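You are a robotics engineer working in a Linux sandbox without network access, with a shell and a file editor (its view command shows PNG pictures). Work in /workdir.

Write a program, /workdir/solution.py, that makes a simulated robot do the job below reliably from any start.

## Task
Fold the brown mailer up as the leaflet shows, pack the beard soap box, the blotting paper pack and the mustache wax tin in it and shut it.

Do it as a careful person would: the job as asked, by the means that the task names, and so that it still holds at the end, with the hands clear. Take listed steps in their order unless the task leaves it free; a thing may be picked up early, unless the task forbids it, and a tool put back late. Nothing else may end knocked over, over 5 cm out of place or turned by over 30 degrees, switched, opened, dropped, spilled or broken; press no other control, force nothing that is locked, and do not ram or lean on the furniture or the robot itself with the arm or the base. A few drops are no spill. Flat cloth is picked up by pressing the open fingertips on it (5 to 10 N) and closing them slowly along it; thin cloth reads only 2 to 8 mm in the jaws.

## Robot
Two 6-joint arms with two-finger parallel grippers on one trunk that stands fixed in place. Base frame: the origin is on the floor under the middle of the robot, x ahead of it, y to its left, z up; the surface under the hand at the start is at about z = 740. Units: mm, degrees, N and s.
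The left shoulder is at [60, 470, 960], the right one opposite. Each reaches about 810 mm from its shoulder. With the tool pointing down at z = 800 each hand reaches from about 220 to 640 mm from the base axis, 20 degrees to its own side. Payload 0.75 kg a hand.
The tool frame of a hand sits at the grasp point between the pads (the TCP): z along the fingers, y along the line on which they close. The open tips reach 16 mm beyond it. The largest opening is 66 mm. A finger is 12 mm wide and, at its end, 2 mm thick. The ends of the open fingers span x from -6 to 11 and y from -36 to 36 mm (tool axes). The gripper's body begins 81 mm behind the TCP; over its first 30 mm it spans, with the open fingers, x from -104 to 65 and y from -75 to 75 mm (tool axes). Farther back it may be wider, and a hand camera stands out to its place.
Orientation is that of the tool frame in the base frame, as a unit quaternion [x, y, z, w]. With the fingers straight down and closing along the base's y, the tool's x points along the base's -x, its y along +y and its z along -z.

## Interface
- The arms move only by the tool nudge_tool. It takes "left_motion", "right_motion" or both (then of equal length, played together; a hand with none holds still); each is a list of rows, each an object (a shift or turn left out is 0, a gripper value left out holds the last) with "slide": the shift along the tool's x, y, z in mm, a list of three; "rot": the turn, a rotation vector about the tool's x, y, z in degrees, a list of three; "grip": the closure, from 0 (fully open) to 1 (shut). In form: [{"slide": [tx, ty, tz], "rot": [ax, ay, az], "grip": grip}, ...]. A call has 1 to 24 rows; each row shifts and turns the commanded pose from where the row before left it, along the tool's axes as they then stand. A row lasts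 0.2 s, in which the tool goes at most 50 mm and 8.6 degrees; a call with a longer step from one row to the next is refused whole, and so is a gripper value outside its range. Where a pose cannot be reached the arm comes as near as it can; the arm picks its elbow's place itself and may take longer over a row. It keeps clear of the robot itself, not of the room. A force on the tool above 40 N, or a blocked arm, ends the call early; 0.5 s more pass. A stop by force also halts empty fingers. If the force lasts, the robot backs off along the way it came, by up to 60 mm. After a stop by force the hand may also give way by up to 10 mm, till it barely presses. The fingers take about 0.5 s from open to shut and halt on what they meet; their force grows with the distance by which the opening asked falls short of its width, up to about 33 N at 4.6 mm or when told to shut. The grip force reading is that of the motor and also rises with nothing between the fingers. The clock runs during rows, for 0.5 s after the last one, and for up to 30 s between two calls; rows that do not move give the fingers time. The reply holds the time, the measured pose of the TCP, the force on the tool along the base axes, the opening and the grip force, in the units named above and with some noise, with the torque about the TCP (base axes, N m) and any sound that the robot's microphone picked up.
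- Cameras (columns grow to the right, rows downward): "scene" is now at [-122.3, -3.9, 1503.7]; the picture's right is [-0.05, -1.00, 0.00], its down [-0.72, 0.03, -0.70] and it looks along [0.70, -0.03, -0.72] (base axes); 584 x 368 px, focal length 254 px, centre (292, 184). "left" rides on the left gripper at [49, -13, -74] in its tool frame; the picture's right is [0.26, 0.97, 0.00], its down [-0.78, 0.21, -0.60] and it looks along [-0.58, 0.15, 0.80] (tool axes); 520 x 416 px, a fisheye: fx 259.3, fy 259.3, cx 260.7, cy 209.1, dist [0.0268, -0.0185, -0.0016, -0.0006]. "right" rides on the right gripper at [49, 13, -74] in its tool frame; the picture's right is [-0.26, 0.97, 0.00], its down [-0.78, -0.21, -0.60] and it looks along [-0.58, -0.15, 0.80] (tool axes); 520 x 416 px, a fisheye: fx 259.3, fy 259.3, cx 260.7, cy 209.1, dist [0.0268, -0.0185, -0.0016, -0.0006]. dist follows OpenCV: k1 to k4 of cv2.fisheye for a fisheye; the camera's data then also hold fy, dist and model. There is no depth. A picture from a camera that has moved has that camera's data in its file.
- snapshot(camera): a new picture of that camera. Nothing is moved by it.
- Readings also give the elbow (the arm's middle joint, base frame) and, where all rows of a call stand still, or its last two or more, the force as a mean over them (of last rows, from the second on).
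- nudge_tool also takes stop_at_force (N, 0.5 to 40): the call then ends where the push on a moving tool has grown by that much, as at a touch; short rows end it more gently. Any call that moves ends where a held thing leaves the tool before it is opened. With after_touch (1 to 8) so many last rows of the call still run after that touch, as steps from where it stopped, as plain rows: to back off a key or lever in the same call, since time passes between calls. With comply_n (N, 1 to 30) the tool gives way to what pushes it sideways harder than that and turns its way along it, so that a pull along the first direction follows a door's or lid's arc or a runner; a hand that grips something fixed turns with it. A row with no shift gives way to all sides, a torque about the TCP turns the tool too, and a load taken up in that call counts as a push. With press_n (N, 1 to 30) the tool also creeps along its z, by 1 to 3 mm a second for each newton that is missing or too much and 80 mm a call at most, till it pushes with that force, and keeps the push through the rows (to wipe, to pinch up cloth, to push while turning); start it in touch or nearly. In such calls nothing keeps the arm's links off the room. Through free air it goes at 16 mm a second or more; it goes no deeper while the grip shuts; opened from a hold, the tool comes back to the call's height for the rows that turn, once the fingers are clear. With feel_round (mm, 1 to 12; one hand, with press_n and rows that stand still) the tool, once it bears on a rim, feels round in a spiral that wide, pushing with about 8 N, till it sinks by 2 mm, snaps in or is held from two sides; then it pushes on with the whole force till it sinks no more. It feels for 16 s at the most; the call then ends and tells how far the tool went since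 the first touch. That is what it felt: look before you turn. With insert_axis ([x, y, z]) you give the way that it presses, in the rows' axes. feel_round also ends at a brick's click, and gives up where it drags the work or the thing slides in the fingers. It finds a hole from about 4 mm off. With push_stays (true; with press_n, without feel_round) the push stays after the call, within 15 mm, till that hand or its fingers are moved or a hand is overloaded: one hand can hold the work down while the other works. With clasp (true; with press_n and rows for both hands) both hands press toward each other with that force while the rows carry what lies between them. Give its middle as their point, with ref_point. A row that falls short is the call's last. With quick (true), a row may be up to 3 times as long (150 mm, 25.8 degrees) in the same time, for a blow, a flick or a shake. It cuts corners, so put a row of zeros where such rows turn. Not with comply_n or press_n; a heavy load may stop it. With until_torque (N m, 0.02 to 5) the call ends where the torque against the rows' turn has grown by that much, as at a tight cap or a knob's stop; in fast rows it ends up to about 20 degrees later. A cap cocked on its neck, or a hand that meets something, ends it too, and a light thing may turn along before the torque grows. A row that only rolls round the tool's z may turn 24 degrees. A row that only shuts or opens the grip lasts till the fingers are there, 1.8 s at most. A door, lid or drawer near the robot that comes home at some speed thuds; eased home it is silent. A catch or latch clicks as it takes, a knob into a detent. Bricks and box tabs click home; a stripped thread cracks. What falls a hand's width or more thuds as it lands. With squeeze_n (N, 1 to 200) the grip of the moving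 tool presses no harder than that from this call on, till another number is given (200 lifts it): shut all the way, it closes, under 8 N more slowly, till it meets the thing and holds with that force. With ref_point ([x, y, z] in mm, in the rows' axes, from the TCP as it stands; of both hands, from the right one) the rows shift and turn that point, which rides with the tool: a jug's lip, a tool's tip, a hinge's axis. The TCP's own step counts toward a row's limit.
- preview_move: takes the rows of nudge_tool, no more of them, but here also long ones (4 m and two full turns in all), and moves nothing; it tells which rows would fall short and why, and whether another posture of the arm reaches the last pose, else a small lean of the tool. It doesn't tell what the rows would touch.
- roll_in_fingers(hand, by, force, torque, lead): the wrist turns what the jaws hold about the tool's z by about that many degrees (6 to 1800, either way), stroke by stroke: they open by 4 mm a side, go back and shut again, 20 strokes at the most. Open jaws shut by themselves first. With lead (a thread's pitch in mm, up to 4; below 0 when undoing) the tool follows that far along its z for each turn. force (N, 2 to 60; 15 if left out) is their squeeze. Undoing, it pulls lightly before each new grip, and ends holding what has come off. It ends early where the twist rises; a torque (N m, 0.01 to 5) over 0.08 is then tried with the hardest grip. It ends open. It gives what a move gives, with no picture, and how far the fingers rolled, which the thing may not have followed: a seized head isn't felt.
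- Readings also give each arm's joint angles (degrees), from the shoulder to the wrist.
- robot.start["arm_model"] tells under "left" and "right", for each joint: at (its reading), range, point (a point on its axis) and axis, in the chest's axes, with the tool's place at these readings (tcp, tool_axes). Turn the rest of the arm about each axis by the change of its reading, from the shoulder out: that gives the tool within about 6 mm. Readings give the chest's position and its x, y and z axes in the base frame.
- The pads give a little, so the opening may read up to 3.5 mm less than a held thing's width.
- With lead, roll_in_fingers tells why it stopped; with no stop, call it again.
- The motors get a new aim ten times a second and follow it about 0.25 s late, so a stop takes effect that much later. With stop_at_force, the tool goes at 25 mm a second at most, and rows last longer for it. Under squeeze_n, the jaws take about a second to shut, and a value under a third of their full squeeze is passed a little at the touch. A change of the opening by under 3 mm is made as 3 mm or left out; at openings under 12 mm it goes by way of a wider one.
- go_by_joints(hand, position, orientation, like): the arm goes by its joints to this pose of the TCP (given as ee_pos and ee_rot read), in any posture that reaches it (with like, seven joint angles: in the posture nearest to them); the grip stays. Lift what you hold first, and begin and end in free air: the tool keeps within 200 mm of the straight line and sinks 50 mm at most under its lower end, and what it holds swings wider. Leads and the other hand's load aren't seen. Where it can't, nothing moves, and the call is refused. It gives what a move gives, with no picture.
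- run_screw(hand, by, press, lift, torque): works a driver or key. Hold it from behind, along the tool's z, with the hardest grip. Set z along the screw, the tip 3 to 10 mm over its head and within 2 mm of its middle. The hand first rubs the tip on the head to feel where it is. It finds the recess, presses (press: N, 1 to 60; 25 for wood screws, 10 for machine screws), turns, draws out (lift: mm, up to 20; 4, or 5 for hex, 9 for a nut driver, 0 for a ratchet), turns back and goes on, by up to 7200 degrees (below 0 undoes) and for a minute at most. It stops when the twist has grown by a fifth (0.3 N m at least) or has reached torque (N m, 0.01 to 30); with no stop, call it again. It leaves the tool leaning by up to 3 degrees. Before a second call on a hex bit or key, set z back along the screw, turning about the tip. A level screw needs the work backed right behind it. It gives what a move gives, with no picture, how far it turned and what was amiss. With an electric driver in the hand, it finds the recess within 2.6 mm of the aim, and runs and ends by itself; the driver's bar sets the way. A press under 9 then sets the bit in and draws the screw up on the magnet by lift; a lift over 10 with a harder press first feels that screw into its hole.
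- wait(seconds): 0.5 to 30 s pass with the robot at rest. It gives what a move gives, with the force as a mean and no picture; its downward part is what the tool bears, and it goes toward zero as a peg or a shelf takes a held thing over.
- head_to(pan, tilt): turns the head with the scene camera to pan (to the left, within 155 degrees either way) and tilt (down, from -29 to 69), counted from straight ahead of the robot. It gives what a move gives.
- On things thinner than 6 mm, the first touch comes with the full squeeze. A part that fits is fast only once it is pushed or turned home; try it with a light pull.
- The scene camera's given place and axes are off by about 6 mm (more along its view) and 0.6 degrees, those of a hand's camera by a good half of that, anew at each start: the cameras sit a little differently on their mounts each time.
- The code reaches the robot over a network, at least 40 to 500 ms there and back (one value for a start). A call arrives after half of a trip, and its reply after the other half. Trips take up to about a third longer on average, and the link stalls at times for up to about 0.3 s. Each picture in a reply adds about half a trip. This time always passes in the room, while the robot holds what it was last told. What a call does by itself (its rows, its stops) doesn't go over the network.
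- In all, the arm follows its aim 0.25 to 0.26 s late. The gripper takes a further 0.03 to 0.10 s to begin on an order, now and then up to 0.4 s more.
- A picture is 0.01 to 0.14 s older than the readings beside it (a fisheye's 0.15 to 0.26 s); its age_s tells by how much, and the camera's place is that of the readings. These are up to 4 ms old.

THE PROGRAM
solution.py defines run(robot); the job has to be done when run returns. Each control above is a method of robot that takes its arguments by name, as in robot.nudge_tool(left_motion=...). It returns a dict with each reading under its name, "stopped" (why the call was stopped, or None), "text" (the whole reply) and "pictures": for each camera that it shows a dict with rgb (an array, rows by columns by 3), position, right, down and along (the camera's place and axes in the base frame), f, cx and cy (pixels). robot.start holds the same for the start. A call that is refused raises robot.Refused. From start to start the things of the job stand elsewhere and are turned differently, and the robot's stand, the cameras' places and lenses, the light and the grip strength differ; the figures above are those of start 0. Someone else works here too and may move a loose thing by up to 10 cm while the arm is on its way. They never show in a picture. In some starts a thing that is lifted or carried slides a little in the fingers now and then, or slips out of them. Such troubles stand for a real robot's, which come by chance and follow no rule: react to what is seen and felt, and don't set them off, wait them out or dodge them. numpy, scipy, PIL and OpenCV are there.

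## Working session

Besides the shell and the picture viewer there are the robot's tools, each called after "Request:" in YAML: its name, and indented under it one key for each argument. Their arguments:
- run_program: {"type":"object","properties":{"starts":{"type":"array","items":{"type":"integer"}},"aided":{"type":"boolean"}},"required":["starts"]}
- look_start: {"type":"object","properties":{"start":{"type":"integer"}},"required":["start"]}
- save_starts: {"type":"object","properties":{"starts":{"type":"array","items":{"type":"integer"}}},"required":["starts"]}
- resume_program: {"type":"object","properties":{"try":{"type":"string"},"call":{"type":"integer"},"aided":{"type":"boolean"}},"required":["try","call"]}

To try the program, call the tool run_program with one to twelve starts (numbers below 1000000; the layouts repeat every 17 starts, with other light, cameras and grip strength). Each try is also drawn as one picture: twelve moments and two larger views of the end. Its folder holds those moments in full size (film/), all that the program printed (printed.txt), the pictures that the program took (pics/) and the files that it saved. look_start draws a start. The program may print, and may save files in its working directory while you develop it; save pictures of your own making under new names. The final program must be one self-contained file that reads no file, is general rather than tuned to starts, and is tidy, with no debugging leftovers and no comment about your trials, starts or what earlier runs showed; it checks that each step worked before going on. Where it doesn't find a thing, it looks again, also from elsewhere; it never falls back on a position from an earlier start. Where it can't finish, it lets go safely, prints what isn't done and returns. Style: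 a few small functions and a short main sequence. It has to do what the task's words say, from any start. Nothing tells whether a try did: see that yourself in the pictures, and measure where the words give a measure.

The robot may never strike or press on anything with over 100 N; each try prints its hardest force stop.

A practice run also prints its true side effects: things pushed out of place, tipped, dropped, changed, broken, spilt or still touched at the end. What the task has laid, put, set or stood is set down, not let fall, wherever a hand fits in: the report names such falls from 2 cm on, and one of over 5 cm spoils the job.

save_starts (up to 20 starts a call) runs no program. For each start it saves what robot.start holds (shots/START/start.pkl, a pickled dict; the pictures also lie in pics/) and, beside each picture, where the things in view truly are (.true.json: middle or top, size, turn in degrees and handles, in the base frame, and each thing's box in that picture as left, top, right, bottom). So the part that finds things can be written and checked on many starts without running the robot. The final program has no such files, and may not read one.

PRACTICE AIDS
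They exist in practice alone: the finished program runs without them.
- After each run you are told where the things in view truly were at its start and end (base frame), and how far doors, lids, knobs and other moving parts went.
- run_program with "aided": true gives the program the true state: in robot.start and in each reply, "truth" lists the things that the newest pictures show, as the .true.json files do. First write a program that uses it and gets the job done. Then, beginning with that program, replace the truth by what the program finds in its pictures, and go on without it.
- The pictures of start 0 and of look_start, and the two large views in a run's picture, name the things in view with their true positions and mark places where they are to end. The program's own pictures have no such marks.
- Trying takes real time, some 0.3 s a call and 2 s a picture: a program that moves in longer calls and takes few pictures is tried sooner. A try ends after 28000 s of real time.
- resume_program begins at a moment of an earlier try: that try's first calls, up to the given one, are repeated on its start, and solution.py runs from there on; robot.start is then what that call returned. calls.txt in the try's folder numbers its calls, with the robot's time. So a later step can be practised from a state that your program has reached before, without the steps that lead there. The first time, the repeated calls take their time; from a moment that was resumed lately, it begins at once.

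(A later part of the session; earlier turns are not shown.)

```bash
cd /workdir; cat src/40_vision.py src/50_belief.py
```

```text
# ---------------------------------------------------------------- pictures

class Picture:
    """A camera picture with its lens model."""

    def __init__(self, data):
        axes = np.array([data["right"], data["down"], data["along"]]).T
        self.pose = pose(Rotation.from_matrix(axes).as_matrix(), data["position"])
        self.focal = np.array([data["f"], data.get("fy", data["f"])])
        self.centre = np.array([data["cx"], data["cy"]])
        self.dist = data.get("dist") if data.get("model") == "fisheye" else None
        self.rgb = cv2.GaussianBlur(data["rgb"].astype(np.float32), (0, 0), 0.6)
        soft = cv2.GaussianBlur(self.rgb, (0, 0), 0.8) + 4
        self.warmth = np.log(soft[..., 0] / soft[..., 2])
        self.light = soft.max(2)
        self.white = np.percentile(self.light, 90)
        self.dark = self.light < 0.36 * self.white

    def bent(self, angle):
        return angle * np.polyval([*self.dist[::-1], 1], angle * angle)

    def project(self, points):
        """Pixels of points given in the camera's frame."""
        if self.dist is None:
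            scale = 1 / np.maximum(points[..., 2], 1e-3)
        else:
            r = np.hypot(points[..., 0], points[..., 1]) + 1e-9
            scale = self.bent(np.minimum(np.arctan2(r, points[..., 2]), 1.5)) / r
        return self.centre + self.focal * points[..., :2] * scale[..., None]

    def rays(self, pixels):
        xy = (np.asarray(pixels, float) - self.centre) / self.focal
        if self.dist is None:
            return unit(np.concatenate([xy, np.ones_like(xy[..., :1])], -1))
        r = np.linalg.norm(xy, axis=-1, keepdims=True) + 1e-9
        angle = np.minimum(r, 1.4)
        for _ in range(5):
            angle = np.minimum(angle + r - self.bent(angle), 1.5)
        return np.concatenate([xy / r * np.sin(angle), np.cos(angle)], -1)

    def inside(self, pixels, margin=4):
        size = np.array(self.dark.shape[::-1])
        return np.all((pixels > margin) & (pixels < size - 1 - margin), -1)


def sample(image, pixels):
    return map_coordinates(image, [pixels[..., 1], pixels[..., 0]], order=1, mode="nearest", output=np.float32)


def profiles(image, pixels, normals, offsets, spread=1.0):
    """The image along each normal, averaged over three parallel lines."""
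    line = pixels[:, None] + normals[:, None] * offsets[None, :, None]
    along = (normals[:, ::-1] * (1, -1))[:, None] * spread
    return sum(sample(image, line + k * along) for k in (-1, 0, 1)) / 3


def best_peak(score, offsets, reach):
    """The offset and height of each row's best local maximum, nearer ones preferred."""
    peak = np.zeros_like(score, bool)
    peak[:, 1:-1] = (score[:, 1:-1] >= score[:, :-2]) & (score[:, 1:-1] > score[:, 2:])
    peak &= np.abs(offsets) <= reach
    k = np.argmax(np.where(peak, score * (1 - 0.5 * (offsets / reach) ** 2), -1), 1).clip(1, len(offsets) - 2)
    rows = np.arange(len(score))
    a, b, c = score[rows, k - 1], score[rows, k], score[rows, k + 1]
    shift = np.clip(0.5 * (c - a) / np.maximum(2 * b - a - c, 1e-9), -0.5, 0.5)
    return offsets[k] + shift * (offsets[1] - offsets[0]), np.where(peak[rows, k], b, 0)


def visible_edges(picture, camera, angles):
    """The edge samples that the camera (its pose in the mailer's frame) should see."""
    poses = fold(angles)
    to_camera = np.array([inv(camera) @ poses[n] for n in NAMES])[EDGE_PANEL]
    rot, shift = to_camera[:, :3, :3], to_camera[:, :3, 3]

    def pixels(points):
        return picture.project(np.einsum("nij,nj->ni", rot, points) + shift)

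    eye = -np.einsum("nji,nj->ni", rot, shift) - EDGE_POINT
    face = np.sign(eye[:, 2:]) * UP * CARD / 2
    cut_seen = (np.sum(eye * EDGE_OUT, 1) > 0) & ~EDGE_CREASE
    points = EDGE_POINT + np.where(cut_seen[:, None], -face, face)
    at = pixels(points)
    tangent = unit(pixels(points + np.cross(UP, EDGE_OUT)) - at)
    normals = tangent[:, ::-1] * (1, -1)
    inner = pixels(EDGE_POINT + face - 2 * EDGE_OUT)
    normals *= np.sign(np.sum(normals * (at - inner), 1))[:, None]
    own, beyond, farther = (cast(poses, camera[:3, 3], picture.rays(p) @ camera[:3, :3].T)
                            for p in (inner, at + 1.5 * normals, at + 4 * normals))
    slant = np.abs(unit(eye)[:, 2])
    seen = picture.inside(at) & (own == EDGE_PANEL) & (slant > 0.12)
    flat = np.array([abs(angles.get(n, 0)) < 12 and "top" not in n and "inner" not in n for n in NAMES])
    crease = seen & EDGE_CREASE & flat[EDGE_PANEL] & (eye[:, 2] > 0) & (slant > 0.3)
    rim = seen & ~EDGE_CREASE & (beyond == 255) & ((farther == 255) | (EDGE_PANEL == 0))
    keep = crease | rim
    width = np.linalg.norm(pixels(points + 4 * EDGE_OUT) - at, axis=1)
    return dict(panel=EDGE_PANEL[keep], point=points[keep], at=at[keep], normal=normals[keep],
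                crease=crease[keep], width=width[keep])


def match_edges(picture, edges, reach):
    """Where the picture shows each edge sample: its offset along the normal, and a weight."""
    at, normals, crease = edges["at"], edges["normal"], edges["crease"]
    offsets = np.arange(-reach - 1, reach + 1.1, 0.5)

    def line(image, shift, spread=1.0):
        return profiles(image, at + normals * np.reshape(shift, (-1, 1)), normals, offsets, spread)

    blue, green = picture.rgb[..., 2], picture.rgb[..., 1]
    inner, outer = line(picture.warmth, -3.5), line(picture.warmth, 2.0)
    clear = (line(picture.light, -4) > 0.3 * picture.white) & (line(picture.light, 2.5) > 0.36 * picture.white)
    step = (line(blue, 0.75) - line(blue, -0.75)) / picture.white * (inner - outer > 0.12) * clear
    width = np.clip(edges["width"], 2, 12)
    left, middle, right = line(green, -width, 3), (line(green, -width / 4, 3) + line(green, width / 4, 3)) / 2, line(green, width, 3)
    ridge = ((np.minimum(left, right) + (left + right) / 2) / 2 - middle) / (middle + 1)
    ridge *= (middle > 0.33 * picture.white) & (np.abs(left - right) < 0.15 * middle) & (ridge < 0.25)
    found, height = best_peak(np.where(crease[:, None], ridge, step), offsets, reach)
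    weight = np.where(crease, (height > 0.03) * np.minimum(1.0, 3 / width), height > 0.04)
    return found, weight


def fit_mailer(picture, predict, mean, cov, reaches=(20, 12, 7, 4, 3)):
    """Fit the unknowns x of predict(x) -> (camera pose, hinge angles) to the mailer's edges.

    Returns x, its covariance, the edge samples and which of them agree."""
    x, prior = np.array(mean, float), np.linalg.inv(cov)
    for reach in reaches:
        edges = visible_edges(picture, *predict(x))
        found, weight = match_edges(picture, edges, reach)

        def offsets(x):
            camera, angles = predict(x)
            poses = fold(angles)
            t = np.array([inv(camera) @ poses[n] for n in NAMES])[edges["panel"]]
            at = picture.project(np.einsum("nij,nj->ni", t[:, :3, :3], edges["point"]) + t[:, :3, 3])
            return np.sum((at - edges["at"]) * edges["normal"], 1)

        start, dx = offsets(x), np.zeros(len(x))
        slope = np.array([(offsets(x + d) - start) / 0.01 for d in np.eye(len(x)) * 0.01]).T
        for scale in np.geomspace(reach, max(reach / 5, 0.8), 6):
            miss = found - slope @ dx
            w = (weight / (1 + (miss / scale) ** 2)) ** 2 / max(2.0, scale) ** 2
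            information = slope.T @ (slope * w[:, None]) + prior
            dx = np.linalg.solve(information, slope.T @ (w * found) - prior @ (x - mean))
        x = x + dx
    edges["miss"] = found - slope @ dx
    edges["agree"] = (weight > 0) & (np.abs(edges["miss"]) < 1.5)
    edges["hidden"] = sample(picture.dark.astype(np.float32), edges["at"] + 2 * edges["normal"]) > 0
    return x, np.linalg.inv(information), edges


# ---------------------------------------------------------------- calibration and tracking

# Corners of a finger's outline: tool x, distance outward from its gripping face, tool z.
FINGER_CORNERS = np.array([[-10.92, 2.57, -10.4], [-1.52, 0.01, 16.12], [7.59, 0.14, 16.39],
                           [8.1, 1.84, 16.78], [13.12, 12.31, -7.87]])
MOUNT_SPREAD = np.array([2.5, 2.5, 3.5, 0.3, 0.3, 0.3])


def camera_mount(hand):
    s = SIDE[hand]
    axes = np.array([[0.256 * s, 0.9667, 0], [-0.7756, 0.2055 * s, -0.5969], [-0.577, 0.1528 * s, 0.8023]]).T
    return pose(Rotation.from_matrix(axes).as_matrix(), [48.55, -13.0 * s, -73.8])


def fit_fingers(picture, hand, gap):
    """How a hand's camera really sits on its mount, from the outline of the open fingers."""
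    points, tangents = [], []
    for sign in (1, -1):
        corners = (FINGER_CORNERS + (0, gap / 2, 0)) * (1, sign, 1)
        for a, b in corners[[(0, 1), (1, 2), (3, 4)]]:
            points += list(np.linspace(0.85 * a + 0.15 * b, 0.15 * a + 0.85 * b, 8))
            tangents += [unit(b - a) * sign] * 8

    def pixels(x, shift=0):
        return picture.project(apply(inv(camera_mount(hand) @ small_pose(x)), np.array(points) + shift))

    x, prior, red = np.zeros(6), np.diag(MOUNT_SPREAD ** -2), picture.rgb[..., 0]
    for reach in (26, 16, 10, 5, 3, 2):
        at, offsets = pixels(x), np.arange(-reach - 1, reach + 1.1, 0.5)
        normals = unit(pixels(x, tangents) - at)[:, ::-1] * (1, -1)
        step = profiles(red, at + 0.75 * normals, normals, offsets) - profiles(red, at - 0.75 * normals, normals, offsets)
        step *= profiles(picture.light, at - 3 * normals, normals, offsets) < 0.4 * picture.white
        found, height = best_peak(step / picture.white, offsets, reach)
        slope = np.array([np.sum((pixels(x + d) - at) * normals, 1) / 0.01 for d in np.eye(6) * 0.01]).T
        dx = np.zeros(6)
        for scale in np.geomspace(reach, max(reach / 4, 0.6), 5):
            w = (height > 0.06) / (1 + ((found - slope @ dx) / scale) ** 2) / max(1.0, scale) ** 2
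            information = slope.T @ (slope * w[:, None]) + prior
            dx = np.linalg.solve(information, slope.T @ (w * found) - prior @ x)
        x = x + dx
    return x, np.linalg.inv(information), np.mean((height > 0.06) & (np.abs(found) < 1))


class Belief:
    """A Kalman estimate of the arms' and cameras' errors and of the mailer's pose and hinge angles."""

    JOINTS = {"left": slice(0, 6), "right": slice(6, 12)}
    BASE = {"left": slice(12, 18), "right": slice(18, 24)}
    CAMERA = {"left": slice(24, 30), "right": slice(30, 36), "scene": slice(36, 42)}
    JITTER, BOX = slice(42, 48), slice(48, 54)
    HINGE = {name: 54 + k for k, name in enumerate(HINGES)}

    def __init__(self):
        self.x = np.zeros(54 + len(HINGES))
        self.cov = np.diag(np.concatenate([
            [1.0, 0.5, 0.6, 2.5, 1.2, 2.5] * 2, [3, 3, 1.5, 0.3, 0.3, 0.05] * 2, MOUNT_SPREAD, MOUNT_SPREAD,
            [5, 5, 8, 0.6, 0.6, 0.6], [1] * 6, [20, 20, 0.05, 0.02, 0.02, 4], [0.05] * len(HINGES)]) ** 2)

    def reset(self, part, mean, spread):
        """Forget what was known of a part of the state."""
        index = np.atleast_1d(np.arange(len(self.x))[part])
        self.cov[index, :] = self.cov[:, index] = 0
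        self.cov[np.ix_(index, index)] = spread if np.ndim(spread) == 2 else np.diag(np.ones(len(index)) * np.square(spread))
        self.x[part] = mean

    def loosen(self, shift, degrees):
        """The mailer may have slid and turned by about so much."""
        self.cov[self.BOX, self.BOX] += np.diag(np.square([shift, shift, 0, 0, 0, degrees]))

    def expect(self, angles, spread):
        for name, angle in angles.items():
            self.reset(self.HINGE[name], angle, spread)

    def angles(self, x=None):
        x = self.x if x is None else x
        return {name: x[k] for name, k in self.HINGE.items()}

    def box(self, x=None):
        b = (self.x if x is None else x)[self.BOX]
        return pose(rz(b[5]) @ rx(b[3]) @ ry(b[4]), b[:3] + (TABLE + CARD / 2) * UP)

    def base(self, hand, x):
        return pose(None, shoulder(hand)) @ small_pose(x[self.BASE[hand]]) @ pose(None, -shoulder(hand))

    def tool(self, hand, q, x=None):
        """Where the tool truly is at these joint readings."""
        x = self.x if x is None else x
        return self.base(hand, x) @ forward(hand, q + x[self.JOINTS[hand]])

    def joints(self, hand, tool):
        """The joint readings at which the tool truly is there."""
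        return inverse(hand, inv(self.base(hand, self.x)) @ tool) - self.x[self.JOINTS[hand]]

    def camera_model(self, name, picture):
        """The camera's true pose as a function of the state."""
        if name == "scene":
            return lambda x: picture.pose @ small_pose(x[self.CAMERA[name]])
        mount = camera_mount(name)
        q = inverse(name, picture.pose @ inv(mount))
        return lambda x: self.tool(name, q, x) @ small_pose(x[self.JITTER]) @ mount @ small_pose(x[self.CAMERA[name]])

    def camera(self, name, picture):
        return self.camera_model(name, picture)(self.x)

    def update(self, name, picture, reaches):
        """Take in a picture of the mailer. Returns the share of the expected edges that it shows."""
        self.reset(self.JITTER, 0, [0.5, 0.5, 0.4, 0.12, 0.12, 0.12])
        camera = self.camera_model(name, picture)
        x, cov, edges = fit_mailer(picture, lambda x: (inv(self.box(x)) @ camera(x), self.angles(x)),
                                   self.x, self.cov, reaches)
        share = edges["agree"].sum() / ((~edges["hidden"]).sum() + 10)
        self.edges = edges
        if share > 0.45:
            self.x, self.cov = x, (cov + cov.T) / 2
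        return share


def table_view(picture, camera, xs, ys, z=TABLE):
    """The pixels at which a grid of places at height z is seen."""
    grid = np.stack(np.meshgrid(xs, ys, [z], indexing="ij"), -1)[:, :, 0]
    return picture.project(apply(inv(camera), grid))


def find_blank(picture, camera):
    """The flat blank's x, y and heading, by matching its outline with the brown patch on the table."""
    cell = 4.0
    xs, ys = np.arange(-200, 900, cell), np.arange(-700, 700, cell)
    pixels = table_view(picture, camera, xs, ys)
    warmth = sample(picture.warmth, pixels)
    usable = picture.inside(pixels) & (sample(picture.light, pixels) > 0.4 * picture.white)
    usable &= ((xs > 200) & (xs < 700))[:, None]
    brown = np.abs(warmth - np.percentile(warmth[usable], 40) - 0.45) < 0.24
    evidence = np.where(usable, np.where(brown, 1, -1), 0).astype(np.float32)
    span = np.arange(-80, 81) * cell
    grid = np.stack(np.meshgrid(span, span, [0], indexing="ij"), -1)[:, :, 0]
    best = (-np.inf,)
    for heading in range(-70, 71, 2):
        shape = (panel_at(grid @ rz(heading)) != 255).astype(np.float32)
        score = cv2.matchTemplate(evidence, shape, cv2.TM_CCORR) / shape.sum()
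        i, j = np.unravel_index(score.argmax(), score.shape)
        best = max(best, (score[i, j], xs[i + 80], ys[j + 80], heading))
    return best[1:] if best[0] > 0.35 else None
```

```bash
cd /workdir; cat src/60_rig.py src/65_hand.py src/70_setup.py src/80_steps.py
```

```text
# ---------------------------------------------------------------- moving the arms

TIP = np.array([3.0, 0.0, 16.2])
OPENING = 66.0
STIFFNESS = np.radians([70.0, 265.0, 220.0, 28.0, 70.0, 10.0])
FRICTION = np.array([0.13, 0.85, 0.48, 0.14, 0.2, 0.22])
SAG = np.array([[0, 0, 0, 0], [-0.28, 2.33, 0.34, -0.17], [0, -0.34, 1.39, 0.25],
                [0, 0, 1.52, 1.38], [0, 0, -1.45, 0.82], [0, 0, 0, 1.04]])


def sag(hand, q):
    """How far its own weight pulls each joint from its aim."""
    points, axes, tool = chain(hand, q)
    masses = [points[2], points[3], tool[:3, 3], apply(tool, (-100, 0, 0))]
    return sum(SAG[:, k] * (np.cross(axes, m - points) @ -UP) / 1000 for k, m in enumerate(masses))


class Way:
    """A waypoint: the tool's true pose, the opening, and the force with which the fingertips push."""

    def __init__(self, tool, gap=0.0, force=(0, 0, 0)):
        self.tool, self.gap, self.force = tool, gap, np.array(force, float)

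    def toward(self, other, t):
        rot = self.tool[:3, :3] @ Rotation.from_rotvec(t * rotvec(self.tool[:3, :3].T @ other.tool[:3, :3]), degrees=True).as_matrix()
        tip = (1 - t) * apply(self.tool, TIP) + t * apply(other.tool, TIP)
        return Way(pose(rot, tip - rot @ TIP), other.gap, (1 - t) * self.force + t * other.force)

    def shifted(self, shift, gap=None, force=(0, 0, 0)):
        return Way(pose(None, shift) @ self.tool, self.gap if gap is None else gap, force)


class Arm:
    """What one arm was last told, and how to make its soft joints go where they should."""

    def __init__(self, hand, belief, reply):
        self.hand, self.belief = hand, belief
        self.read(reply)
        self.restart(self.reading, OPENING)

    def restart(self, command, gap):
        self.command, self.way = command, Way(self.tool(), gap)
        self.aim, self.heading, self.trim = self.q.copy(), np.zeros(6), np.zeros(6)

    def read(self, reply):
        rot = Rotation.from_quat(reply[self.hand + "_ee_rot"]).as_matrix()
        self.reading = pose(rot, reply[self.hand + "_ee_pos"])
        self.q = inverse(self.hand, self.reading)
        self.gap = reply[self.hand + "_finger_gap"]
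        self.force = np.array(reply[self.hand + "_ft_force"])

    def tool(self):
        return self.belief.tool(self.hand, self.q)

    def tip(self, finger=0):
        return apply(self.tool(), TIP + (0, finger * self.gap / 2, 0))

    def rows(self, way):
        """The rows to a waypoint, with the joints' sag, friction and give allowed for."""
        q = self.belief.joints(self.hand, way.tool)
        moved = np.abs(q - self.aim) > 0.04
        self.heading = np.where(moved, np.sign(q - self.aim), self.heading)
        self.aim, self.way = np.where(moved, q, self.aim), way
        push = torques(self.hand, q, TIP, way.force) / STIFFNESS
        command = forward(self.hand, q - sag(self.hand, q) + FRICTION * self.heading + self.trim + push)
        step, self.command = inv(self.command) @ command, command
        return step, float(np.clip(1 - way.gap / OPENING, 0, 1))


def split(step, grip, count):
    """One step as so many rows."""
    spin, rows = rotvec(step[:3, :3]) / count, []
    for k in range(count):
        slide = Rotation.from_rotvec(-k * spin, degrees=True).apply(step[:3, 3] / count)
        rows.append({"slide": slide.tolist(), "rot": spin.tolist(), "grip": grip})
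    return rows


class Rig:
    """Both arms, the cameras and what is known of the mailer."""

    def __init__(self, robot):
        self.robot, self.belief = robot, Belief()
        self.arms = {hand: Arm(hand, self.belief, robot.start) for hand in SIDE}
        self.sounds = ""

    def take(self, reply):
        self.reply = reply
        for arm in self.arms.values():
            arm.read(reply)

    def move(self, paths, step=20.0):
        """Take each hand named through its waypoints, at most `step` mm in a row."""
        rows = {hand: [] for hand in paths}
        for ways in zip(*paths.values()):
            starts = [self.arms[hand].way for hand in paths]
            count = max(self.row_count(a, b, step) for a, b in zip(starts, ways))
            for t in np.arange(1, count + 1) / count:
                steps = [self.arms[hand].rows(a.toward(b, t)) for hand, a, b in zip(paths, starts, ways)]
                parts = 1 + int(max(max(np.linalg.norm(s[:3, 3]) / 48, np.linalg.norm(rotvec(s[:3, :3])) / 8.3) for s, _ in steps))
                for hand, (s, grip) in zip(paths, steps):
                    rows[hand] += split(s, grip, parts)
        total = len(next(iter(rows.values())))
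        size = int(np.ceil(total / np.ceil(total / 24)))
        for k in range(0, total, size):
            self.take(self.robot.nudge_tool(**{hand + "_motion": r[k:k + size] for hand, r in rows.items()}))
            if self.reply["stopped"]:
                for hand in paths:
                    self.arms[hand].restart(self.arms[hand].reading, self.arms[hand].way.gap)
                raise Unfinished(f"a move was stopped: {self.reply['stopped']}")

    @staticmethod
    def row_count(a, b, step):
        shift = np.linalg.norm(apply(a.tool, TIP) - apply(b.tool, TIP))
        spin = np.linalg.norm(rotvec(a.tool[:3, :3].T @ b.tool[:3, :3]))
        return 1 + int(max(shift / step, spin / min(7, 0.6 * step), np.linalg.norm(a.force - b.force) / 3))

    def go(self, hand, *ways, step=20.0):
        self.move({hand: list(ways)}, step)

    def settle(self, hand, tolerance=0.7):
        """Work off what is left between a free hand and its waypoint."""
        arm = self.arms[hand]
        for _ in range(3):
            if np.linalg.norm(arm.tip() - apply(arm.way.tool, TIP)) < tolerance:
                break
            miss = self.belief.joints(hand, arm.way.tool) - arm.q
            arm.trim += np.where(miss * arm.heading > 0, 0.7, 0.4) * miss
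            arm.aim = arm.q.copy()
            self.go(hand, arm.way, arm.way)

    def jump(self, hand, tool):
        """A long move in free air, by the joints."""
        arm = self.arms[hand]
        q = self.belief.joints(hand, tool)
        arm.command = forward(hand, q - sag(hand, q))
        self.take(self.robot.go_by_joints(hand=hand, position=arm.command[:3, 3].tolist(),
                                          orientation=Rotation.from_matrix(arm.command[:3, :3]).as_quat().tolist(),
                                          like=np.insert(q, 2, 0).tolist()))
        arm.restart(arm.command, arm.way.gap)

    def swing(self, hand, way):
        """A move in free air, straight in the joints."""
        start, end = (self.belief.joints(hand, w.tool) for w in (self.arms[hand].way, way))
        self.arms[hand].trim[:] = 0
        count = 1 + int(max(np.abs(end - start) * (2, 2, 2, 1, 1, 1)) / 7)
        self.go(hand, *[Way(self.belief.tool(hand, q), way.gap) for q in np.linspace(start, end, count + 1)[1:]], step=45)

    def feel(self, hand, way, force, direction=-UP, reach=12.0, step=0.7):
        """Creep on from a waypoint until something pushes back with that force. Returns the waypoint reached."""
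        arm = self.arms[hand]
        self.go(hand, way.shifted(-2 * direction), way, step=3)
        idle = min(-arm.force @ direction, 4.0)
        for depth in np.arange(step, reach, step):
            self.go(hand, way.shifted(depth * direction))
            if -arm.force @ direction - idle > force:
                return arm.way
        raise Unfinished("a fingertip met nothing where it should have")

    def pause(self, seconds):
        self.take(self.robot.wait(seconds=seconds))

    def picture(self, camera):
        return Picture(self.robot.snapshot(camera=camera)["pictures"][camera])

    def look(self, camera, reaches=(12, 7, 4, 3)):
        self.seen = self.picture(camera)
        return self.belief.update(camera, self.seen, reaches)


def attitude(heading, lean=0.0, toward=0.0):
    """The tool pointing down with the camera's side toward `heading`, its wrist then leant toward an azimuth."""
    return turn(rz(toward) @ (0, 1, 0), lean) @ rz(heading + 180) @ ry(180)


def at(rot, point, gap=0.0, finger=0, force=(0, 0, 0)):
    """The waypoint with the middle between the fingertips (or one of them: +1, -1) at a point."""
    return Way(pose(rot, np.asarray(point, float) - rot @ (TIP + (0, finger * gap / 2, 0))), gap, force)


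class Hand:
    """An arm at work on the mailer. Places are given as for the left hand, in the mailer's frame."""

    def __init__(self, rig, name):
        self.rig, self.name, self.arm, self.side = rig, name, rig.arms[name], SIDE[name]
        self.mirror = np.array([1, self.side, 1])

    def way(self, point, stance, gap=0.0, finger=0, force=(0, 0, 0)):
        box, (heading, lean, toward) = self.rig.belief.box(), stance
        rot = box[:3, :3] @ attitude(heading * self.side, lean, toward * self.side)
        return at(rot, apply(box, point * self.mirror), gap, finger * self.side, self.along(force))

    def along(self, vector):
        return self.rig.belief.box()[:3, :3] @ (vector * self.mirror)

    def tip(self, finger=0):
        return apply(inv(self.rig.belief.box()), self.arm.tip(finger * self.side)) * self.mirror

    def go(self, *ways, step=12.0):
        self.rig.go(self.name, *ways, step=step)

    def swing(self, way):
        self.rig.swing(self.name, way)

    def shift(self, vector, gap=None, step=20.0):
        self.go(self.arm.way.shifted(self.along(vector), gap), step=step)

    def home(self):
        self.swing(home(self.name))

    def hold(self, point, stance, above=(0, 0, 60), force=6.0):
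        """Press a place of the flat card on the table with the shut fingertips."""
        point = np.array([*point, 6.0])
        self.swing(self.way(point + above, stance))
        self.go(self.way(point + 4 * UP, stance), step=20)
        self.rig.feel(self.name, self.way(point, stance), force)


def spot(panel, point, angles):
    """Where a point of a panel, given in the flat blank, lies at these hinge angles."""
    return apply(fold(angles)[panel], point)


# ---------------------------------------------------------------- finding the mailer

def home(hand):
    return at(attitude(180), (350, 330 * SIDE[hand], 1000), OPENING)


def calibrate(rig):
    belief = rig.belief
    for hand in SIDE:
        rig.jump(hand, home(hand).tool)
        x, cov, share = fit_fingers(rig.picture(hand), hand, rig.arms[hand].gap)
        belief.reset(belief.CAMERA[hand], x, cov)
    rig.take(rig.robot.head_to(pan=0, tilt=55))
    scene = rig.picture("scene")
    x, y, heading = find_blank(scene, scene.pose)
    belief.x[belief.BOX] = x, y, 0, 0, 0, heading
    print(belief.update("scene", scene, (7, 4, 3, 2)))
    centre = belief.box()[:3, 3]
    for hand, s in SIDE.items():
        for heading, lean, toward, shift in ((180, 20, 90, (0, 40, 130)), (90, 35, 90, (10, 120, 90)), (150, 25, 30, (60, 20, 110))):
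            way = at(attitude(heading * s, lean, toward * s), centre + np.multiply(shift, (1, s, 1)), OPENING)
            rig.go(hand, way, way, step=40)
            print(hand, rig.look(hand, (28, 20, 12, 7, 4, 3)))
        rig.go(hand, home(hand), step=40)


# ---------------------------------------------------------------- folding

NEAR, BENCH = (290, 0), (375, 0)


def drag(rig, left, right, centre):
    """Slide the mailer to a place and square it, a fingertip on each flat side wall."""
    for hand in (left, right):
        hand.hold((0, 120), (180, 25, 90))
    start = rig.belief.box()
    goal = np.array([*centre, 0, 0, 0, 0])
    paths = {left.name: [], right.name: []}
    for x in np.linspace(rig.belief.x[Belief.BOX], goal, 6)[1:]:
        rig.belief.x[Belief.BOX] = x
        for hand in (left, right):
            tip = apply(hand.arm.way.tool, TIP)
            paths[hand.name].append(hand.arm.way.shifted(apply(rig.belief.box() @ inv(start), tip) - tip))
    rig.move(paths, step=6)
    rig.belief.loosen(5, 2)
    rig.move({hand.name: [hand.arm.way.shifted(60 * UP)] for hand in (left, right)})


def pry(hand, panel, edge, inward, stance, finger, angles, push=4.0):
    """Lift a flat panel by the friction of one open fingertip against its cut edge."""
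    rig, edge, inward = hand.rig, np.array([*edge, 0.0]), unit([*inward, 0])

    def way(point, force=(0, 0, 0)):
        return hand.way(point, stance, OPENING, finger, force)

    outside = edge - 7 * inward
    hand.swing(way(outside + 60 * UP))
    hand.go(way(outside + 8 * UP), step=20)
    rig.feel(hand.name, way(outside + 4 * UP), 2.0)
    level = (hand.tip(finger)[2] + 0.6) * UP
    hand.go(way(edge + level), way(edge + level, push * inward), step=2)
    arc = []
    for t in (0.1, 0.25, 0.5, 0.75, 1):
        part = {name: t * angle for name, angle in angles.items()}
        radial = fold(part)[panel][:3, :3] @ inward
        arc.append(way(spot(panel, edge, part) + level, push * radial))
    hand.go(*arc, step=5)
    rig.pause(3)
    hand.shift(-20 * radial, step=5)


def raise_back_wall(rig, left, right):
    right.hold((-25, 55), (180, 40, 90))
    pry(left, "left wing", (220, 93), (-0.94, -0.34), (110, 27, 70), 1, {"back": 32, "lid": 20})
    mark(rig, 'under')
    rig.belief.expect({"back": 13, "lid": 7}, 5)

    def behind(back):
        point = spot("tuck", (243, 62, -10), {"back": back, "lid": min(15, back / 2)})
        return left.way(point, (90, np.interp(back, (10, 30), (50, 80)), 90))

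    left.shift((10, 60, 0))
    left.swing(left.way((243, 130, 40), (90, 50, 90)))
    left.go(left.way((243, 100, 12), (90, 50, 90)), left.way((243, 62, 12), (90, 50, 90)))
    mark(rig, 'lift')
    left.go(*map(behind, range(15, 91, 15)))
    mark(rig, 'slide')
    shift = np.array([*BENCH, 0]) - (*NEAR, 0)
    rig.move({hand.name: [hand.arm.way.shifted(shift)] for hand in (left, right)}, step=6)
    rig.belief.x[Belief.BOX][:3] += shift
    rig.belief.loosen(6, 4)
    mark(rig, 'on')
    left.go(behind(100), behind(110))
    right.shift((-20, 110, 50))
    mark(rig, 'over')
    left.go(*map(behind, (120, 130, 140, 147)))
    rig.pause(6)
    mark(rig, 'back')
    left.go(*map(behind, (130, 115, 100, 85, 70)))
    left.shift((0, 100, 0))
    mark(rig, 'done')
```

```bash
cd /workdir; cat dev/build.py dev/rec.py dev/show.py dev/lib.py dev/dry.py; cat /tmp/d.py
```

```text
"""build.py exp.py [run start checkpoint]: make solution.py for an experiment; prints what resume_program needs"""
import sys,glob,pickle
s=''.join(open(f).read() for f in sorted(glob.glob('/workdir/src/[0-8]*.py')))
s+=open('/workdir/dev/rec.py').read()+'\n'+open(sys.argv[1]).read()
if len(sys.argv)>2:
    d=glob.glob(f'/workdir/runs/{int(sys.argv[2]):03d}_start{sys.argv[3]}')[0]
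    L=pickle.load(open(d+'/log.pkl','rb')); c=[kw for m,kw,r in L if m=='note' and kw['tag']=='checkpoint' and kw['name']==sys.argv[4]][-1]
    total=sum(m not in('note','start') for m,_,_ in L); lines=open(d+'/calls.txt').read().strip().split('\n'); last=int(lines[-1].split()[0])
    s+=f'\nSTATE={c["state"]!r}\nRESUME={sys.argv[4]!r}\n'; print('resume',d,'call',c['call']+last-total)
else: s+='\nSTATE=None\nRESUME=None\n'
compile(s,'solution.py','exec'); open('/workdir/solution.py','w').write(s)
import pickle as _pk, traceback as _tb
np.set_printoptions(precision=1,suppress=True,linewidth=170)
class Rec:
    def __init__(s,robot):
        s._r=robot; s.start=robot.start; s.Refused=robot.Refused; s.log=[]; s.n=0; s.truth={}; s._add('start',{},robot.start)
    def _add(s,m,kw,r):
        d={k:v for k,v in r.items() if k not in('pictures',)}
        d['pictures']={}
        for c,p in r.get('pictures',{}).items():
            d['pictures'][c]={k:v for k,v in p.items() if k!='rgb'}
            d['pictures'][c]['png']=cv2.imencode('.png',p['rgb'])[1].tobytes()
        s.log.append((m,kw,d)); s.last=r
    def note(s,tag,**kw): s.log.append(('note',dict(tag=tag,call=s.n,**kw),{}))
    def __getattr__(s,m):
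        f=getattr(s._r,m)
        def g(**kw):
            r=f(**kw); s.n+=1; s._add(m,kw,r); return r
        return g
REC=[None]
def note(tag,**kw): REC[0].note(tag,**kw)
_upd=Belief.update
def _update(s,name,picture,*a,**k):
    x0,c0=s.x.copy(),s.cov.copy(); r=_upd(s,name,picture,*a,**k); note('fit',name=name,x0=x0,cov0=c0,x=s.x.copy(),share=r,args=a,edges=s.edges); return r
Belief.update=_update
_mv=Rig.move
def _move(s,paths,*a,**k):
    try: _mv(s,paths,*a,**k)
    finally:
        for h in paths:
            A=s.arms[h]; note('moved',h=h,want=A.way.tool,tool=A.tool(),q=A.q.copy(),qd=s.belief.joints(h,A.way.tool),qc=inverse(h,A.command),heading=A.heading.copy(),trim=A.trim.copy(),force=A.way.force,ft=s.reply[h+'_ft_force'],box=s.belief.box())
Rig.move=_move
def say(*a): note('say',text=' '.join(str(x) for x in a))
def truth(rig,cam='scene',tag=''):
    r=rig.robot.snapshot(camera=cam); T=r.get('truth') or []
    T=T.get('things',T) if isinstance(T,dict) else T
    d={t['name'][13:]:t['now'] for t in T if 'now' in t}; b=[t for t in T if t['name']=='brown mailer']
    say('TRUTH',tag,{k:v for k,v in d.items() if abs(v)>0.5},[(t['centre'],t['yaw']+90,t['tilt']) for t in b]); return d
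def where(rig,h,finger=0,tag=''):
    A=rig.arms[h]; B=inv(rig.belief.box())
    say(tag,h,'tip',apply(B,A.tip(finger)),'want',apply(B@A.way.tool,TIP+(0,finger*A.way.gap/2,0)),'gap',A.gap,'F',rig.reply[h+'_ft_force'],[l for l in rig.reply['text'].split('\n') if 'sound' in l or 'hear' in l])
def checkpoint(rig,name):
    import base64
    st=dict(x=rig.belief.x,cov=rig.belief.cov,arms={h:{k:(v.__dict__ if k=='way' else v) for k,v in a.__dict__.items() if k!='belief'} for h,a in rig.arms.items()},extra={k:v for k,v in rig.__dict__.items() if k not in('robot','belief','arms','reply','seen')})
    note('checkpoint',name=name,state=_pk.dumps(st))
def restore(rig):
    st=_pk.loads(STATE); rig.belief.x,rig.belief.cov=st['x'],st['cov']; rig.__dict__.update(st['extra']); rig.reply=rig.robot.start
    for h,d in st['arms'].items():
        w=d.pop('way'); rig.arms[h].__dict__.update(d); rig.arms[h].way=Way(w['tool'],w['gap'],w['force'])
def run(robot):
    REC[0]=r=Rec(robot)
    try: main(r)
    except Exception: _tb.print_exc()
    finally: _pk.dump(r.log,open('log.pkl','wb'))
import sys,glob,pickle
d=sorted(glob.glob('/workdir/runs/*'))[-1] if len(sys.argv)<2 else glob.glob(f'/workdir/runs/{int(sys.argv[1]):03d}_start{sys.argv[2] if len(sys.argv)>2 else "*"}')[0]
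print(d); n=0
for m,kw,r in pickle.load(open(d+'/log.pkl','rb')):
    if m=='snapshot': n+=1
    if m=='note' and kw['tag']=='say': print(f'[{n-1}]',kw['text'])
import glob,pickle,json,sys,os
for _f in sorted(glob.glob('/workdir/src/[0-8]*.py')): exec(compile(open(_f).read(),_f,'exec'))
sys.path.insert(0,'/workdir/dev')
from lib0 import sheet,load,pics
def overlay(p,edges=None,camera=None,angles=None,s=2):
    im=cv2.resize(p['rgb'],None,fx=s,fy=s,interpolation=cv2.INTER_CUBIC)
    if camera is not None:
        P=Picture(p); poses=fold(angles)
        for n in NAMES:
            o=np.array(PANELS[n][3],float); o=np.vstack([np.linspace(a,b,8) for a,b in zip(o,np.roll(o,-1,0))])
            c=apply(inv(camera)@poses[n],np.c_[o,np.zeros(len(o))]); q=(P.project(c)+.5)*s-.5
            if c[:,2].min()>5: cv2.polylines(im,[(q*4).astype(np.int32)],True,(0,120,255),1,cv2.LINE_AA,2)
    if edges is not None:
        for a,g,h in zip(edges['at'],edges['agree'],edges['hidden']):
            cv2.circle(im,tuple((((a+.5)*s-.5)*4).astype(int)),5,(0,255,0) if g else (120,120,120) if h else (255,0,0),-1,cv2.LINE_AA,2)
    return im
TRUE=np.load('/workdir/dev/true_poses.npy')
def mpose(x,y,yaw): return pose(rz(yaw),[x,y,TABLE+CARD/2])
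def true_pose(st): x,y,a=TRUE[st%17]; return mpose(x,y,a+90)
def rpose(r,h): return pose(Rotation.from_quat(r[h+'_ee_rot']).as_matrix(),r[h+'_ee_pos'])
def plot(series,path='/tmp/a.png',cols=3,size=(420,300)):
    """series: list of (title,[(x,y),...])"""
    ims=[]
    for title,cs in series:
        im=np.full((size[1],size[0],3),255,np.uint8); X=np.concatenate([c[0] for c in cs]); Y=np.concatenate([c[1] for c in cs])
        x0,x1,y0,y1=X.min(),X.max()+1e-9,Y.min(),Y.max()+1e-9
        f=lambda x,y:(int(45+(x-x0)/(x1-x0)*(size[0]-60)),int(size[1]-25-(y-y0)/(y1-y0)*(size[1]-55)))
        for t in np.linspace(0,1,5):
            x,y=x0+t*(x1-x0),y0+t*(y1-y0); cv2.line(im,f(x,y0),f(x,y1),(225,225,225)); cv2.line(im,f(x0,y),f(x1,y),(225,225,225))
            cv2.putText(im,f'{x:.3g}',(f(x,y0)[0]-15,size[1]-8),0,.35,(0,0,0)); cv2.putText(im,f'{y:.3g}',(2,f(x0,y)[1]),0,.35,(0,0,0))
        for (x,y),col in zip(cs,[(0,0,200),(200,0,0),(0,150,0),(200,120,0),(150,0,150),(0,150,150)]*3):
            pts=[f(a,b) for a,b in zip(x,y)]; cv2.polylines(im,[np.array(pts)],False,col,1,cv2.LINE_AA)
            for p in pts: cv2.circle(im,p,2,col,-1)
        ims.append(im)
    sheet(ims,path,cols,labels=[s[0] for s in series])
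"""Dry run: a fake robot that follows the waypoints, with clearances to the card, table, platform and other hand."""
exec(open('/workdir/dev/lib.py').read())
from scipy.spatial import ConvexHull,cKDTree
from scipy.ndimage import distance_transform_edt as edt
def bx(x,y,z): return np.array([(a,b,c) for a in x for b in y for c in z],float)
FING=np.array([(x,y,16.5) for x in(-1.5,7.5) for y in(0,2)]+[(-25,y,-43) for y in(0,25)]+[(19,0,-30),(19,21,-30),(27,1,-50),(27,25,-50)]+[(x,y,-72) for x in(-19,19) for y in(6.5,25)],float)
def hulls(hand,gap):
    s=SIDE[hand]
    return {'f+':FING+(0,gap/2,0),'f-':(FING+(0,gap/2,0))*(1,-1,1),'rail':bx((-17,17),(-74,74),(-72,-97)),'d405':bx((-112,-65),(-35,35),(-97,-137)),
      'motor':bx((-65,12),(-20,20),(-97,-135)),'eye':bx((43,67),(-13*s-12,-13*s+12),(-70,-94)),'stalk':bx((17,45),(-13*s-6,-13*s+6),(-80,-97)),'wrist':bx((-35,35),(-35,35),(-135,-230))}
def surf(V,d):
    H=ConvexHull(V); out=[]
    for t in V[H.simplices]:
        n=int(max(np.linalg.norm(t-np.roll(t,1,0),axis=1))/d)+1
        out+=[t[0]+(t[1]-t[0])*i/n+(t[2]-t[0])*j/n for i in range(n+1) for j in range(n+1-i)]
    out=np.array(out); _,k=np.unique(np.round(out/d*1.3),axis=0,return_index=True); return np.vstack([out[k],V])
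_C={}
def cloud(hand,gap):
    key=(hand,round(gap))
    if key not in _C:
        d={}
        for n,V in hulls(hand,round(gap)).items():
            p=surf(V,2.5 if n[0]=='f' else 5)
            if n[0]=='f': d['tip'+n[1]]=p[p[:,2]>6]; d[n]=p[p[:,2]<=6]
            else: d[n]=p
        _C[key]=(list(d),np.vstack(list(d.values())),np.concatenate([[k]*len(p) for k,p in enumerate(d.values())]))
    return _C[key]
def _sd(n):
    m=np.zeros((1000,1200),np.uint8); cv2.fillPoly(m,[np.round((np.array(PANELS[n][3])+(300,250))*16).astype(np.int32)],1,shift=3); return (edt(m==0)/2).astype(np.float32)
SD={n:_sd(n) for n in NAMES}
def panel_dist(n,T,P):
    p=apply(inv(T),P); c=np.round((p[:,:2]+(300,250))*2).astype(int); cc=np.clip(c,0,(1199,999))
    return np.hypot(SD[n][cc[:,1],cc[:,0]]+np.abs(c-cc).sum(1)/2,np.maximum(np.abs(p[:,2])-CARD/2,0))
def clearances(state,hand):
    """{(part, thing): distance}"""
    tool,gap=state[hand]; names,P,lab=cloud(hand,gap); P=apply(tool,P); out={}
    def add(thing,d):
        if d.min()<14:
            for k in np.unique(lab[d<14]): out[names[k],thing]=d[lab==k].min()
    poses=fold(state['angles'])
    for n in NAMES:
        T=state['box']@poses[n]
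        if n!='floor' and abs(T[2,2]-1)<1e-4 and abs(T[2,3]-741.4)<.5: continue
        add(n,panel_dist(n,T,P))
    add('table',P[:,2]-TABLE); add('platform',np.hypot(np.maximum(P[:,0]-175,0),np.maximum(np.abs(P[:,2]-825)-9,0)))
    t2,g2=state[OTHER[hand]]
    if np.linalg.norm(t2[:3,3]-tool[:3,3])<420:
        d=cKDTree(apply(t2,cloud(OTHER[hand],g2)[1][::3])).query(P,distance_upper_bound=45)[0]; add('other+25',d-25)
    return out
def draw(state,az=200,el=30,size=(400,330),scale=0.85,centre=(0,0,70)):
    R=ry(el)@rz(-az); B=inv(state['box']); faces=[]
    poses=fold(state['angles'])
    for n in NAMES:
        o=np.array(PANELS[n][3],float); T=poses[n]; faces.append((apply(T,np.c_[o,0*o[:,0]]),np.array([205,160,105]),T[:3,2],-500 if abs(T[2,2]-1)<1e-3 and abs(T[2,3])<.5 else 0))
    for h in SIDE:
        tool,gap=state[h]
        for V in hulls(h,gap).values():
            V=apply(B@tool,V); H=ConvexHull(V)
            for t,e in zip(V[H.simplices],H.equations):
                if (R@e[:3])[0]>0: faces.append((t,np.array([90,110,170] if h=='left' else [90,160,110]),e[:3],0))
    im=np.full((size[1],size[0],3),250,np.uint8); zb=np.full(im.shape[:2],-1e9); yy,xx=np.mgrid[:size[1],:size[0]]
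    for V,col,n,bias in faces:
        p=(V-centre)@R.T; q=np.c_[size[0]/2+p[:,1]*scale,size[1]/2-p[:,2]*scale]; nn=R@n
        if abs(nn[0])<1e-3: nn[0]=1e-3
        m=np.zeros(im.shape[:2],np.uint8); pts=[np.round(q*4).astype(np.int32)]; cv2.fillPoly(m,pts,1,shift=2)
        if len(V)>3: cv2.polylines(m,pts,True,2,1,shift=2)
        w=np.nonzero(m); dep=np.clip(p[0,0]-(nn[1]*(xx[w]-q[0,0])-nn[2]*(yy[w]-q[0,1]))/scale/nn[0],p[:,0].min(),p[:,0].max()); ok=dep>zb[w]
        w=(w[0][ok],w[1][ok]); zb[w]=dep[ok]; im[w]=(col*(0.65+0.35*abs(n@unit([-.3,.5,.8]))))[None]*np.where(m[w]==2,.5,1)[:,None]
    return im
class Dry(Rig):
    def __init__(s,box=(300,0,0),angles={}):
        s.belief=Belief(); s.belief.x[s.belief.BOX]=box[0],box[1],0,0,0,box[2]; s.belief.expect(angles,1); s.states=[]; s.label=''
        s.arms={h:Arm(h,s.belief,s._reply({k:home(k) for k in SIDE})) for h in SIDE}
    def _reply(s,ways):
        r={}
        for h,w in ways.items(): r.update({h+'_ee_rot':Rotation.from_matrix(w.tool[:3,:3]).as_quat(),h+'_ee_pos':w.tool[:3,3],h+'_finger_gap':w.gap,h+'_ft_force':[0,0,0]})
        return r
    def move(s,paths,step=20):
        for ways in zip(*paths.values()):
            starts=[s.arms[h].way for h in paths]; n=max(s.row_count(a,b,8) for a,b in zip(starts,ways)); a0=s.belief.angles(); a1=dict(a0)
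            for w in ways: a1.update(getattr(w,'angles',{}))
            for t in np.arange(1,n+1)/n:
                for h,a,b in zip(paths,starts,ways): s.arms[h].way=a.toward(b,t)
                s.states.append(dict(label=s.label,moving=list(paths),end=t==1,box=s.belief.box(),angles={k:a0[k]+(a1[k]-a0[k])*t for k in a0},**{h:(s.arms[h].way.tool,s.arms[h].way.gap) for h in SIDE}))
            s.belief.expect(a1,1)
        s.take(s._reply({h:s.arms[h].way for h in SIDE}))
    def settle(s,*a,**k): pass
    def pause(s,t): pass
    def look(s,*a,**k): return 1
    def feel(s,hand,way,force,direction=-UP,*a,**k):
        s.go(hand,way); return way
    def report(s,limit=8,only=None):
        for label in dict.fromkeys(st['label'] for st in s.states):
            if only and not any(label.startswith(o) for o in only): continue
            worst={}; Q={h:[] for h in SIDE}
            for i,st in enumerate(s.states):
                if st['label']!=label: continue
                for h in SIDE:
                    q=inverse(h,st[h][0]); w=np.linalg.norm(apply(st[h][0],(0,0,-HAND))-shoulder(h))
                    if h in st['moving']: Q[h].append([w,*q])
                    for (part,thing),d in clearances(st,h).items():
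                        k=(h[0]+':'+part,thing)
                        if d<limit and d<worst.get(k,(99,))[0]-.01: worst[k]=(d,i)
            ids=[i for i,st in enumerate(s.states) if st['label']==label]
            txt=f'{label} [{ids[0]}-{ids[-1]}]'
            for h,q in Q.items():
                if q: q=np.array(q); txt+=f' {h[0]}: reach {q[:,0].max():.0f} roll {q[:,4].min():.0f}..{q[:,4].max():.0f} bend {q[:,5].min():.0f}..{q[:,5].max():.0f} twist {q[:,6].min():.0f}..{q[:,6].max():.0f}'+(' ELBOW' if q[:,3].max()>172 else '')
            print(txt); w=[f'{k[0]}/{k[1].replace("left ","L").replace("right ","R")} {d:.0f}@{i}' for k,(d,i) in worst.items() if not(k[1] in('table','floor') and d>-1.5 and ('tip' in k[0] or d>2 and ':f' in k[0]))]
            if w: print('    ',', '.join(w))
    def show(s,ids,views=((200,30),),cols=4,**k): sheet([draw(s.states[i],a,e,**k) for a,e in views for i in ids],cols=cols,labels=list(ids)*len(views))
_last=[None]; _spot=spot; _way=Hand.way
def spot(panel,point,angles): _last[0]=angles; return _spot(panel,point,angles)
def _way2(s,*a,**k):
    w=_way(s,*a,**k)
    if _last[0] is not None: w.angles={n.replace('left',s.name):v for n,v in _last[0].items()}; _last[0]=None
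    return w
Hand.way=_way2
def mark(rig,label,**k): rig.label=label
def say(*a): pass
exec(open('/workdir/dev/dry.py').read())
rig=Dry((317,-7,4)); left,right=Hand(rig,'left'),Hand(rig,'right')
mark(rig,'drag'); drag(rig,left,right,NEAR); mark(rig,'pry'); raise_back_wall(rig,left,right)
rig.report()
ids=[max(i for i,s in enumerate(rig.states) if s['label']==l) for l in('pry','under','lift','over')]
rig.show(ids,((200,30),(90,10)),scale=.65,centre=(50,0,90))
```

```bash
cd /workdir; ls runs; cat dev/lib0.py | head -60; cat dev/e5.py dev/e6.py dev/e7.py; ls runs/013_start15 runs/013_start15/film
```

```text
002_start9
003_start0
004_start0
005_start0
005_start1
005_start15
006_start15
007_start15
008_start15
009_start15
010_start15
011_start15
012_start15
013_start15
import numpy as np, pickle, json, cv2
from scipy.spatial.transform import Rotation as Rot
def ray(p,u,v):
    x=(u-p['cx'])/p['f']; y=(v-p['cy'])/p.get('fy',p['f'])
    if p.get('model')=='fisheye':
        x,y=cv2.fisheye.undistortPoints(np.array([[[x,y]]],float),np.eye(3),np.array(p['dist'],float))[0,0]
    return np.array(p['along'])+x*np.array(p['right'])+y*np.array(p['down'])
def hit(p,u,v,z=740):
    r=ray(p,u,v); o=np.array(p['position']); return o+r*(z-o[2])/r[2]
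def sheet(ims,path='/tmp/a.png',cols=3,scale=1.0,labels=None):
    ims=[cv2.resize(i,None,fx=scale,fy=scale,interpolation=cv2.INTER_CUBIC if scale>1 else cv2.INTER_AREA) for i in ims]
    H=max(i.shape[0] for i in ims); W=max(i.shape[1] for i in ims)
    rows=(len(ims)+cols-1)//cols
    m=np.zeros((H*rows,W*cols,3),np.uint8)
    for j,i in enumerate(ims):
        i=np.ascontiguousarray(i).copy()
        cv2.putText(i,str(labels[j] if labels else j),(5,18),0,0.55,(255,0,0),2)
        m[(j//cols)*H:(j//cols)*H+i.shape[0],(j%cols)*W:(j%cols)*W+i.shape[1]]=i
    cv2.imwrite(path,m[:,:,::-1])
def campose(p):
    R=np.array([p['right'],p['down'],p['along']]).T
    U,_,V=np.linalg.svd(R)
    T=np.eye(4); T[:3,:3]=U@V; T[:3,3]=p['position']; return T
def proj(p,Pc):
    if p.get('model')=='fisheye':
        r=np.hypot(Pc[...,0],Pc[...,1])+1e-9; th=np.arctan2(r,Pc[...,2]); k=p['dist']; t2=th*th
        d=th*(1+t2*(k[0]+t2*(k[1]+t2*(k[2]+t2*k[3]))))/r
    else: d=1/np.maximum(Pc[...,2],1e-6)
    return np.stack([p['cx']+p['f']*d*Pc[...,0],p['cy']+p.get('fy',p['f'])*d*Pc[...,1]],-1)
def mframe(x,y,yaw,z=740):
    T=np.eye(4); T[:3,:3]=Rot.from_euler('z',yaw+90,degrees=True).as_matrix(); T[:3,3]=[x,y,z]; return T
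def rectify(p,Tmc,z=3,s=2,U=(-140,300),V=(-245,245)):
    u=np.arange(U[1],U[0],-1/s); v=np.arange(V[1],V[0],-1/s)
    uu,vv=np.meshgrid(u,v,indexing='ij')
    P=np.stack([uu,vv,np.full_like(uu,z)],-1)
    Pc=(P-Tmc[:3,3])@Tmc[:3,:3]
    px=proj(p,Pc).astype(np.float32)
    return cv2.remap(p['rgb'],px[...,0],px[...,1],cv2.INTER_CUBIC)
def grid(im,s=2,U=(-140,300),V=(-245,245),step=50):
    im=im.copy()
    for u in range(-100,301,step):
        for v in range(-200,201,step):
            cv2.drawMarker(im,(int((V[1]-v)*s),int((U[1]-u)*s)),(255,0,0),cv2.MARKER_CROSS,7)
    return im
import glob
def load(n=None,st='*'):
    d=sorted(glob.glob('runs/*'))[-1] if n is None else glob.glob(f'runs/{n:03d}_start{st}')[0]
    L=pickle.load(open(d+'/log.pkl','rb'))
    for m,kw,r in L:
        for p in r.get('pictures',{}).values(): p['rgb']=cv2.imdecode(np.frombuffer(p.pop('png'),np.uint8),1)
    return L
def pics(L,cam=None): return [p for m,kw,r in L if m=='snapshot' for c,p in r['pictures'].items() if cam in(None,c)]
np.set_printoptions(precision=2,suppress=True,linewidth=170)
def main(robot):
    rig=Rig(robot); restore(rig); B=rig.belief.box()
    Rb=B[:3,:3]; P=lambda u,v,z: apply(B,(u,v,z)); h='left'
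    W=lambda v,z,lean=45,gap=0: at(Rb@attitude(180,lean,90),P(0,v,z),gap)
    rig.go(h,W(250,80,59,66),W(250,80),W(250,80),W(240,7),W(222,7),step=10)
    for v,z in ((190,40),(165,50),(140,60),(115,70),(90,75),(65,70)):
        rig.go(h,W(v+25,z-12),W(v,z),step=6); truth(rig,'scene',f'at {v}'); where(rig,h)
        rig.go(h,W(v+50,z-25),step=6); truth(rig,'scene','released')
    checkpoint(rig,'end')
def main(robot):
    rig=Rig(robot); restore(rig); B=rig.belief.box()
    Rb=B[:3,:3]; P=lambda u,v,z: apply(B,(u,v,z)); h='left'
    def W(a,r=50):
        c,s=np.cos(np.radians(a)),np.sin(np.radians(a))
        return at(Rb@attitude(180,45,90),P(0,92+r*c+3*s,r*s-3*c),0)
    rig.go(h,W(50),W(30),step=10); truth(rig,'scene','released')
    for a,t in ((112,0.5),(112,10),(112,30),(112,30)):
        rig.go(h,W(60),W(80),W(100),W(a),step=10); robot.wait(seconds=t); truth(rig,'scene',f'held {t}')
        rig.go(h,W(90),W(60),W(30),step=10); truth(rig,'scene','released')
    robot.wait(seconds=30); truth(rig,'scene','30 s later')
    checkpoint(rig,'end')
    rig.go('right',rig.arms['right'].way.shifted((0,0,20)),step=10)
    hold=Rb@attitude(180,40,-90)
    rig.go('right',at(hold,P(0,-80,20)),at(hold,P(0,-80,1.5),force=(0,0,-5)),step=10)
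    for a,t in ((130,5),(145,5)):
        rig.go(h,W(60),W(80),W(100),W(115),W(a),step=10); robot.wait(seconds=t); truth(rig,'scene',f'held {t}'); where(rig,h)
        rig.go(h,W(115),W(90),W(60),W(30),step=10); truth(rig,'scene','released')
    checkpoint(rig,'end2')
def main(robot):
    rig=Rig(robot); restore(rig); rig.belief.x[rig.belief.BOX]=325,-5,0,0,0,3; B=rig.belief.box()
    Rb=B[:3,:3]; P=lambda u,v,z: apply(B,(u,v,z)); h='left'
    def W(a,r=110):
        c,s=np.cos(np.radians(a)),np.sin(np.radians(a))
        return at(Rb@attitude(180,max(0,min(60,90-a)),90),P(0,93+r*c-2*s,r*s+2*c),66,-1)
    w=rig.arms[h].way
    rig.go(h,w.shifted((0,60,30)),w.shifted((0,60,150),66),W(103,170),W(103),step=20); truth(rig,'scene','start')
    for a in (80,70,55,35,15):
        rig.go(h,*[W(b) for b in np.linspace(95,a,4)],step=15); robot.wait(seconds=5); truth(rig,'scene',f'held {a}'); where(rig,h,-1)
        rig.go(h,*[W(b) for b in np.linspace(a,100,5)],step=15); truth(rig,'scene','released')
runs/013_start15:
calls.txt
film
film.png
log.pkl
pics
printed.txt
solution.py

runs/013_start15/film:
00_130s.png
01_153s.png
02_189s.png
03_260s.png
04_276s.png
05_295s.png
06_303s.png
07_314s.png
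08_316s.png
09_328s.png
10_336s.png
11_344s.png
```

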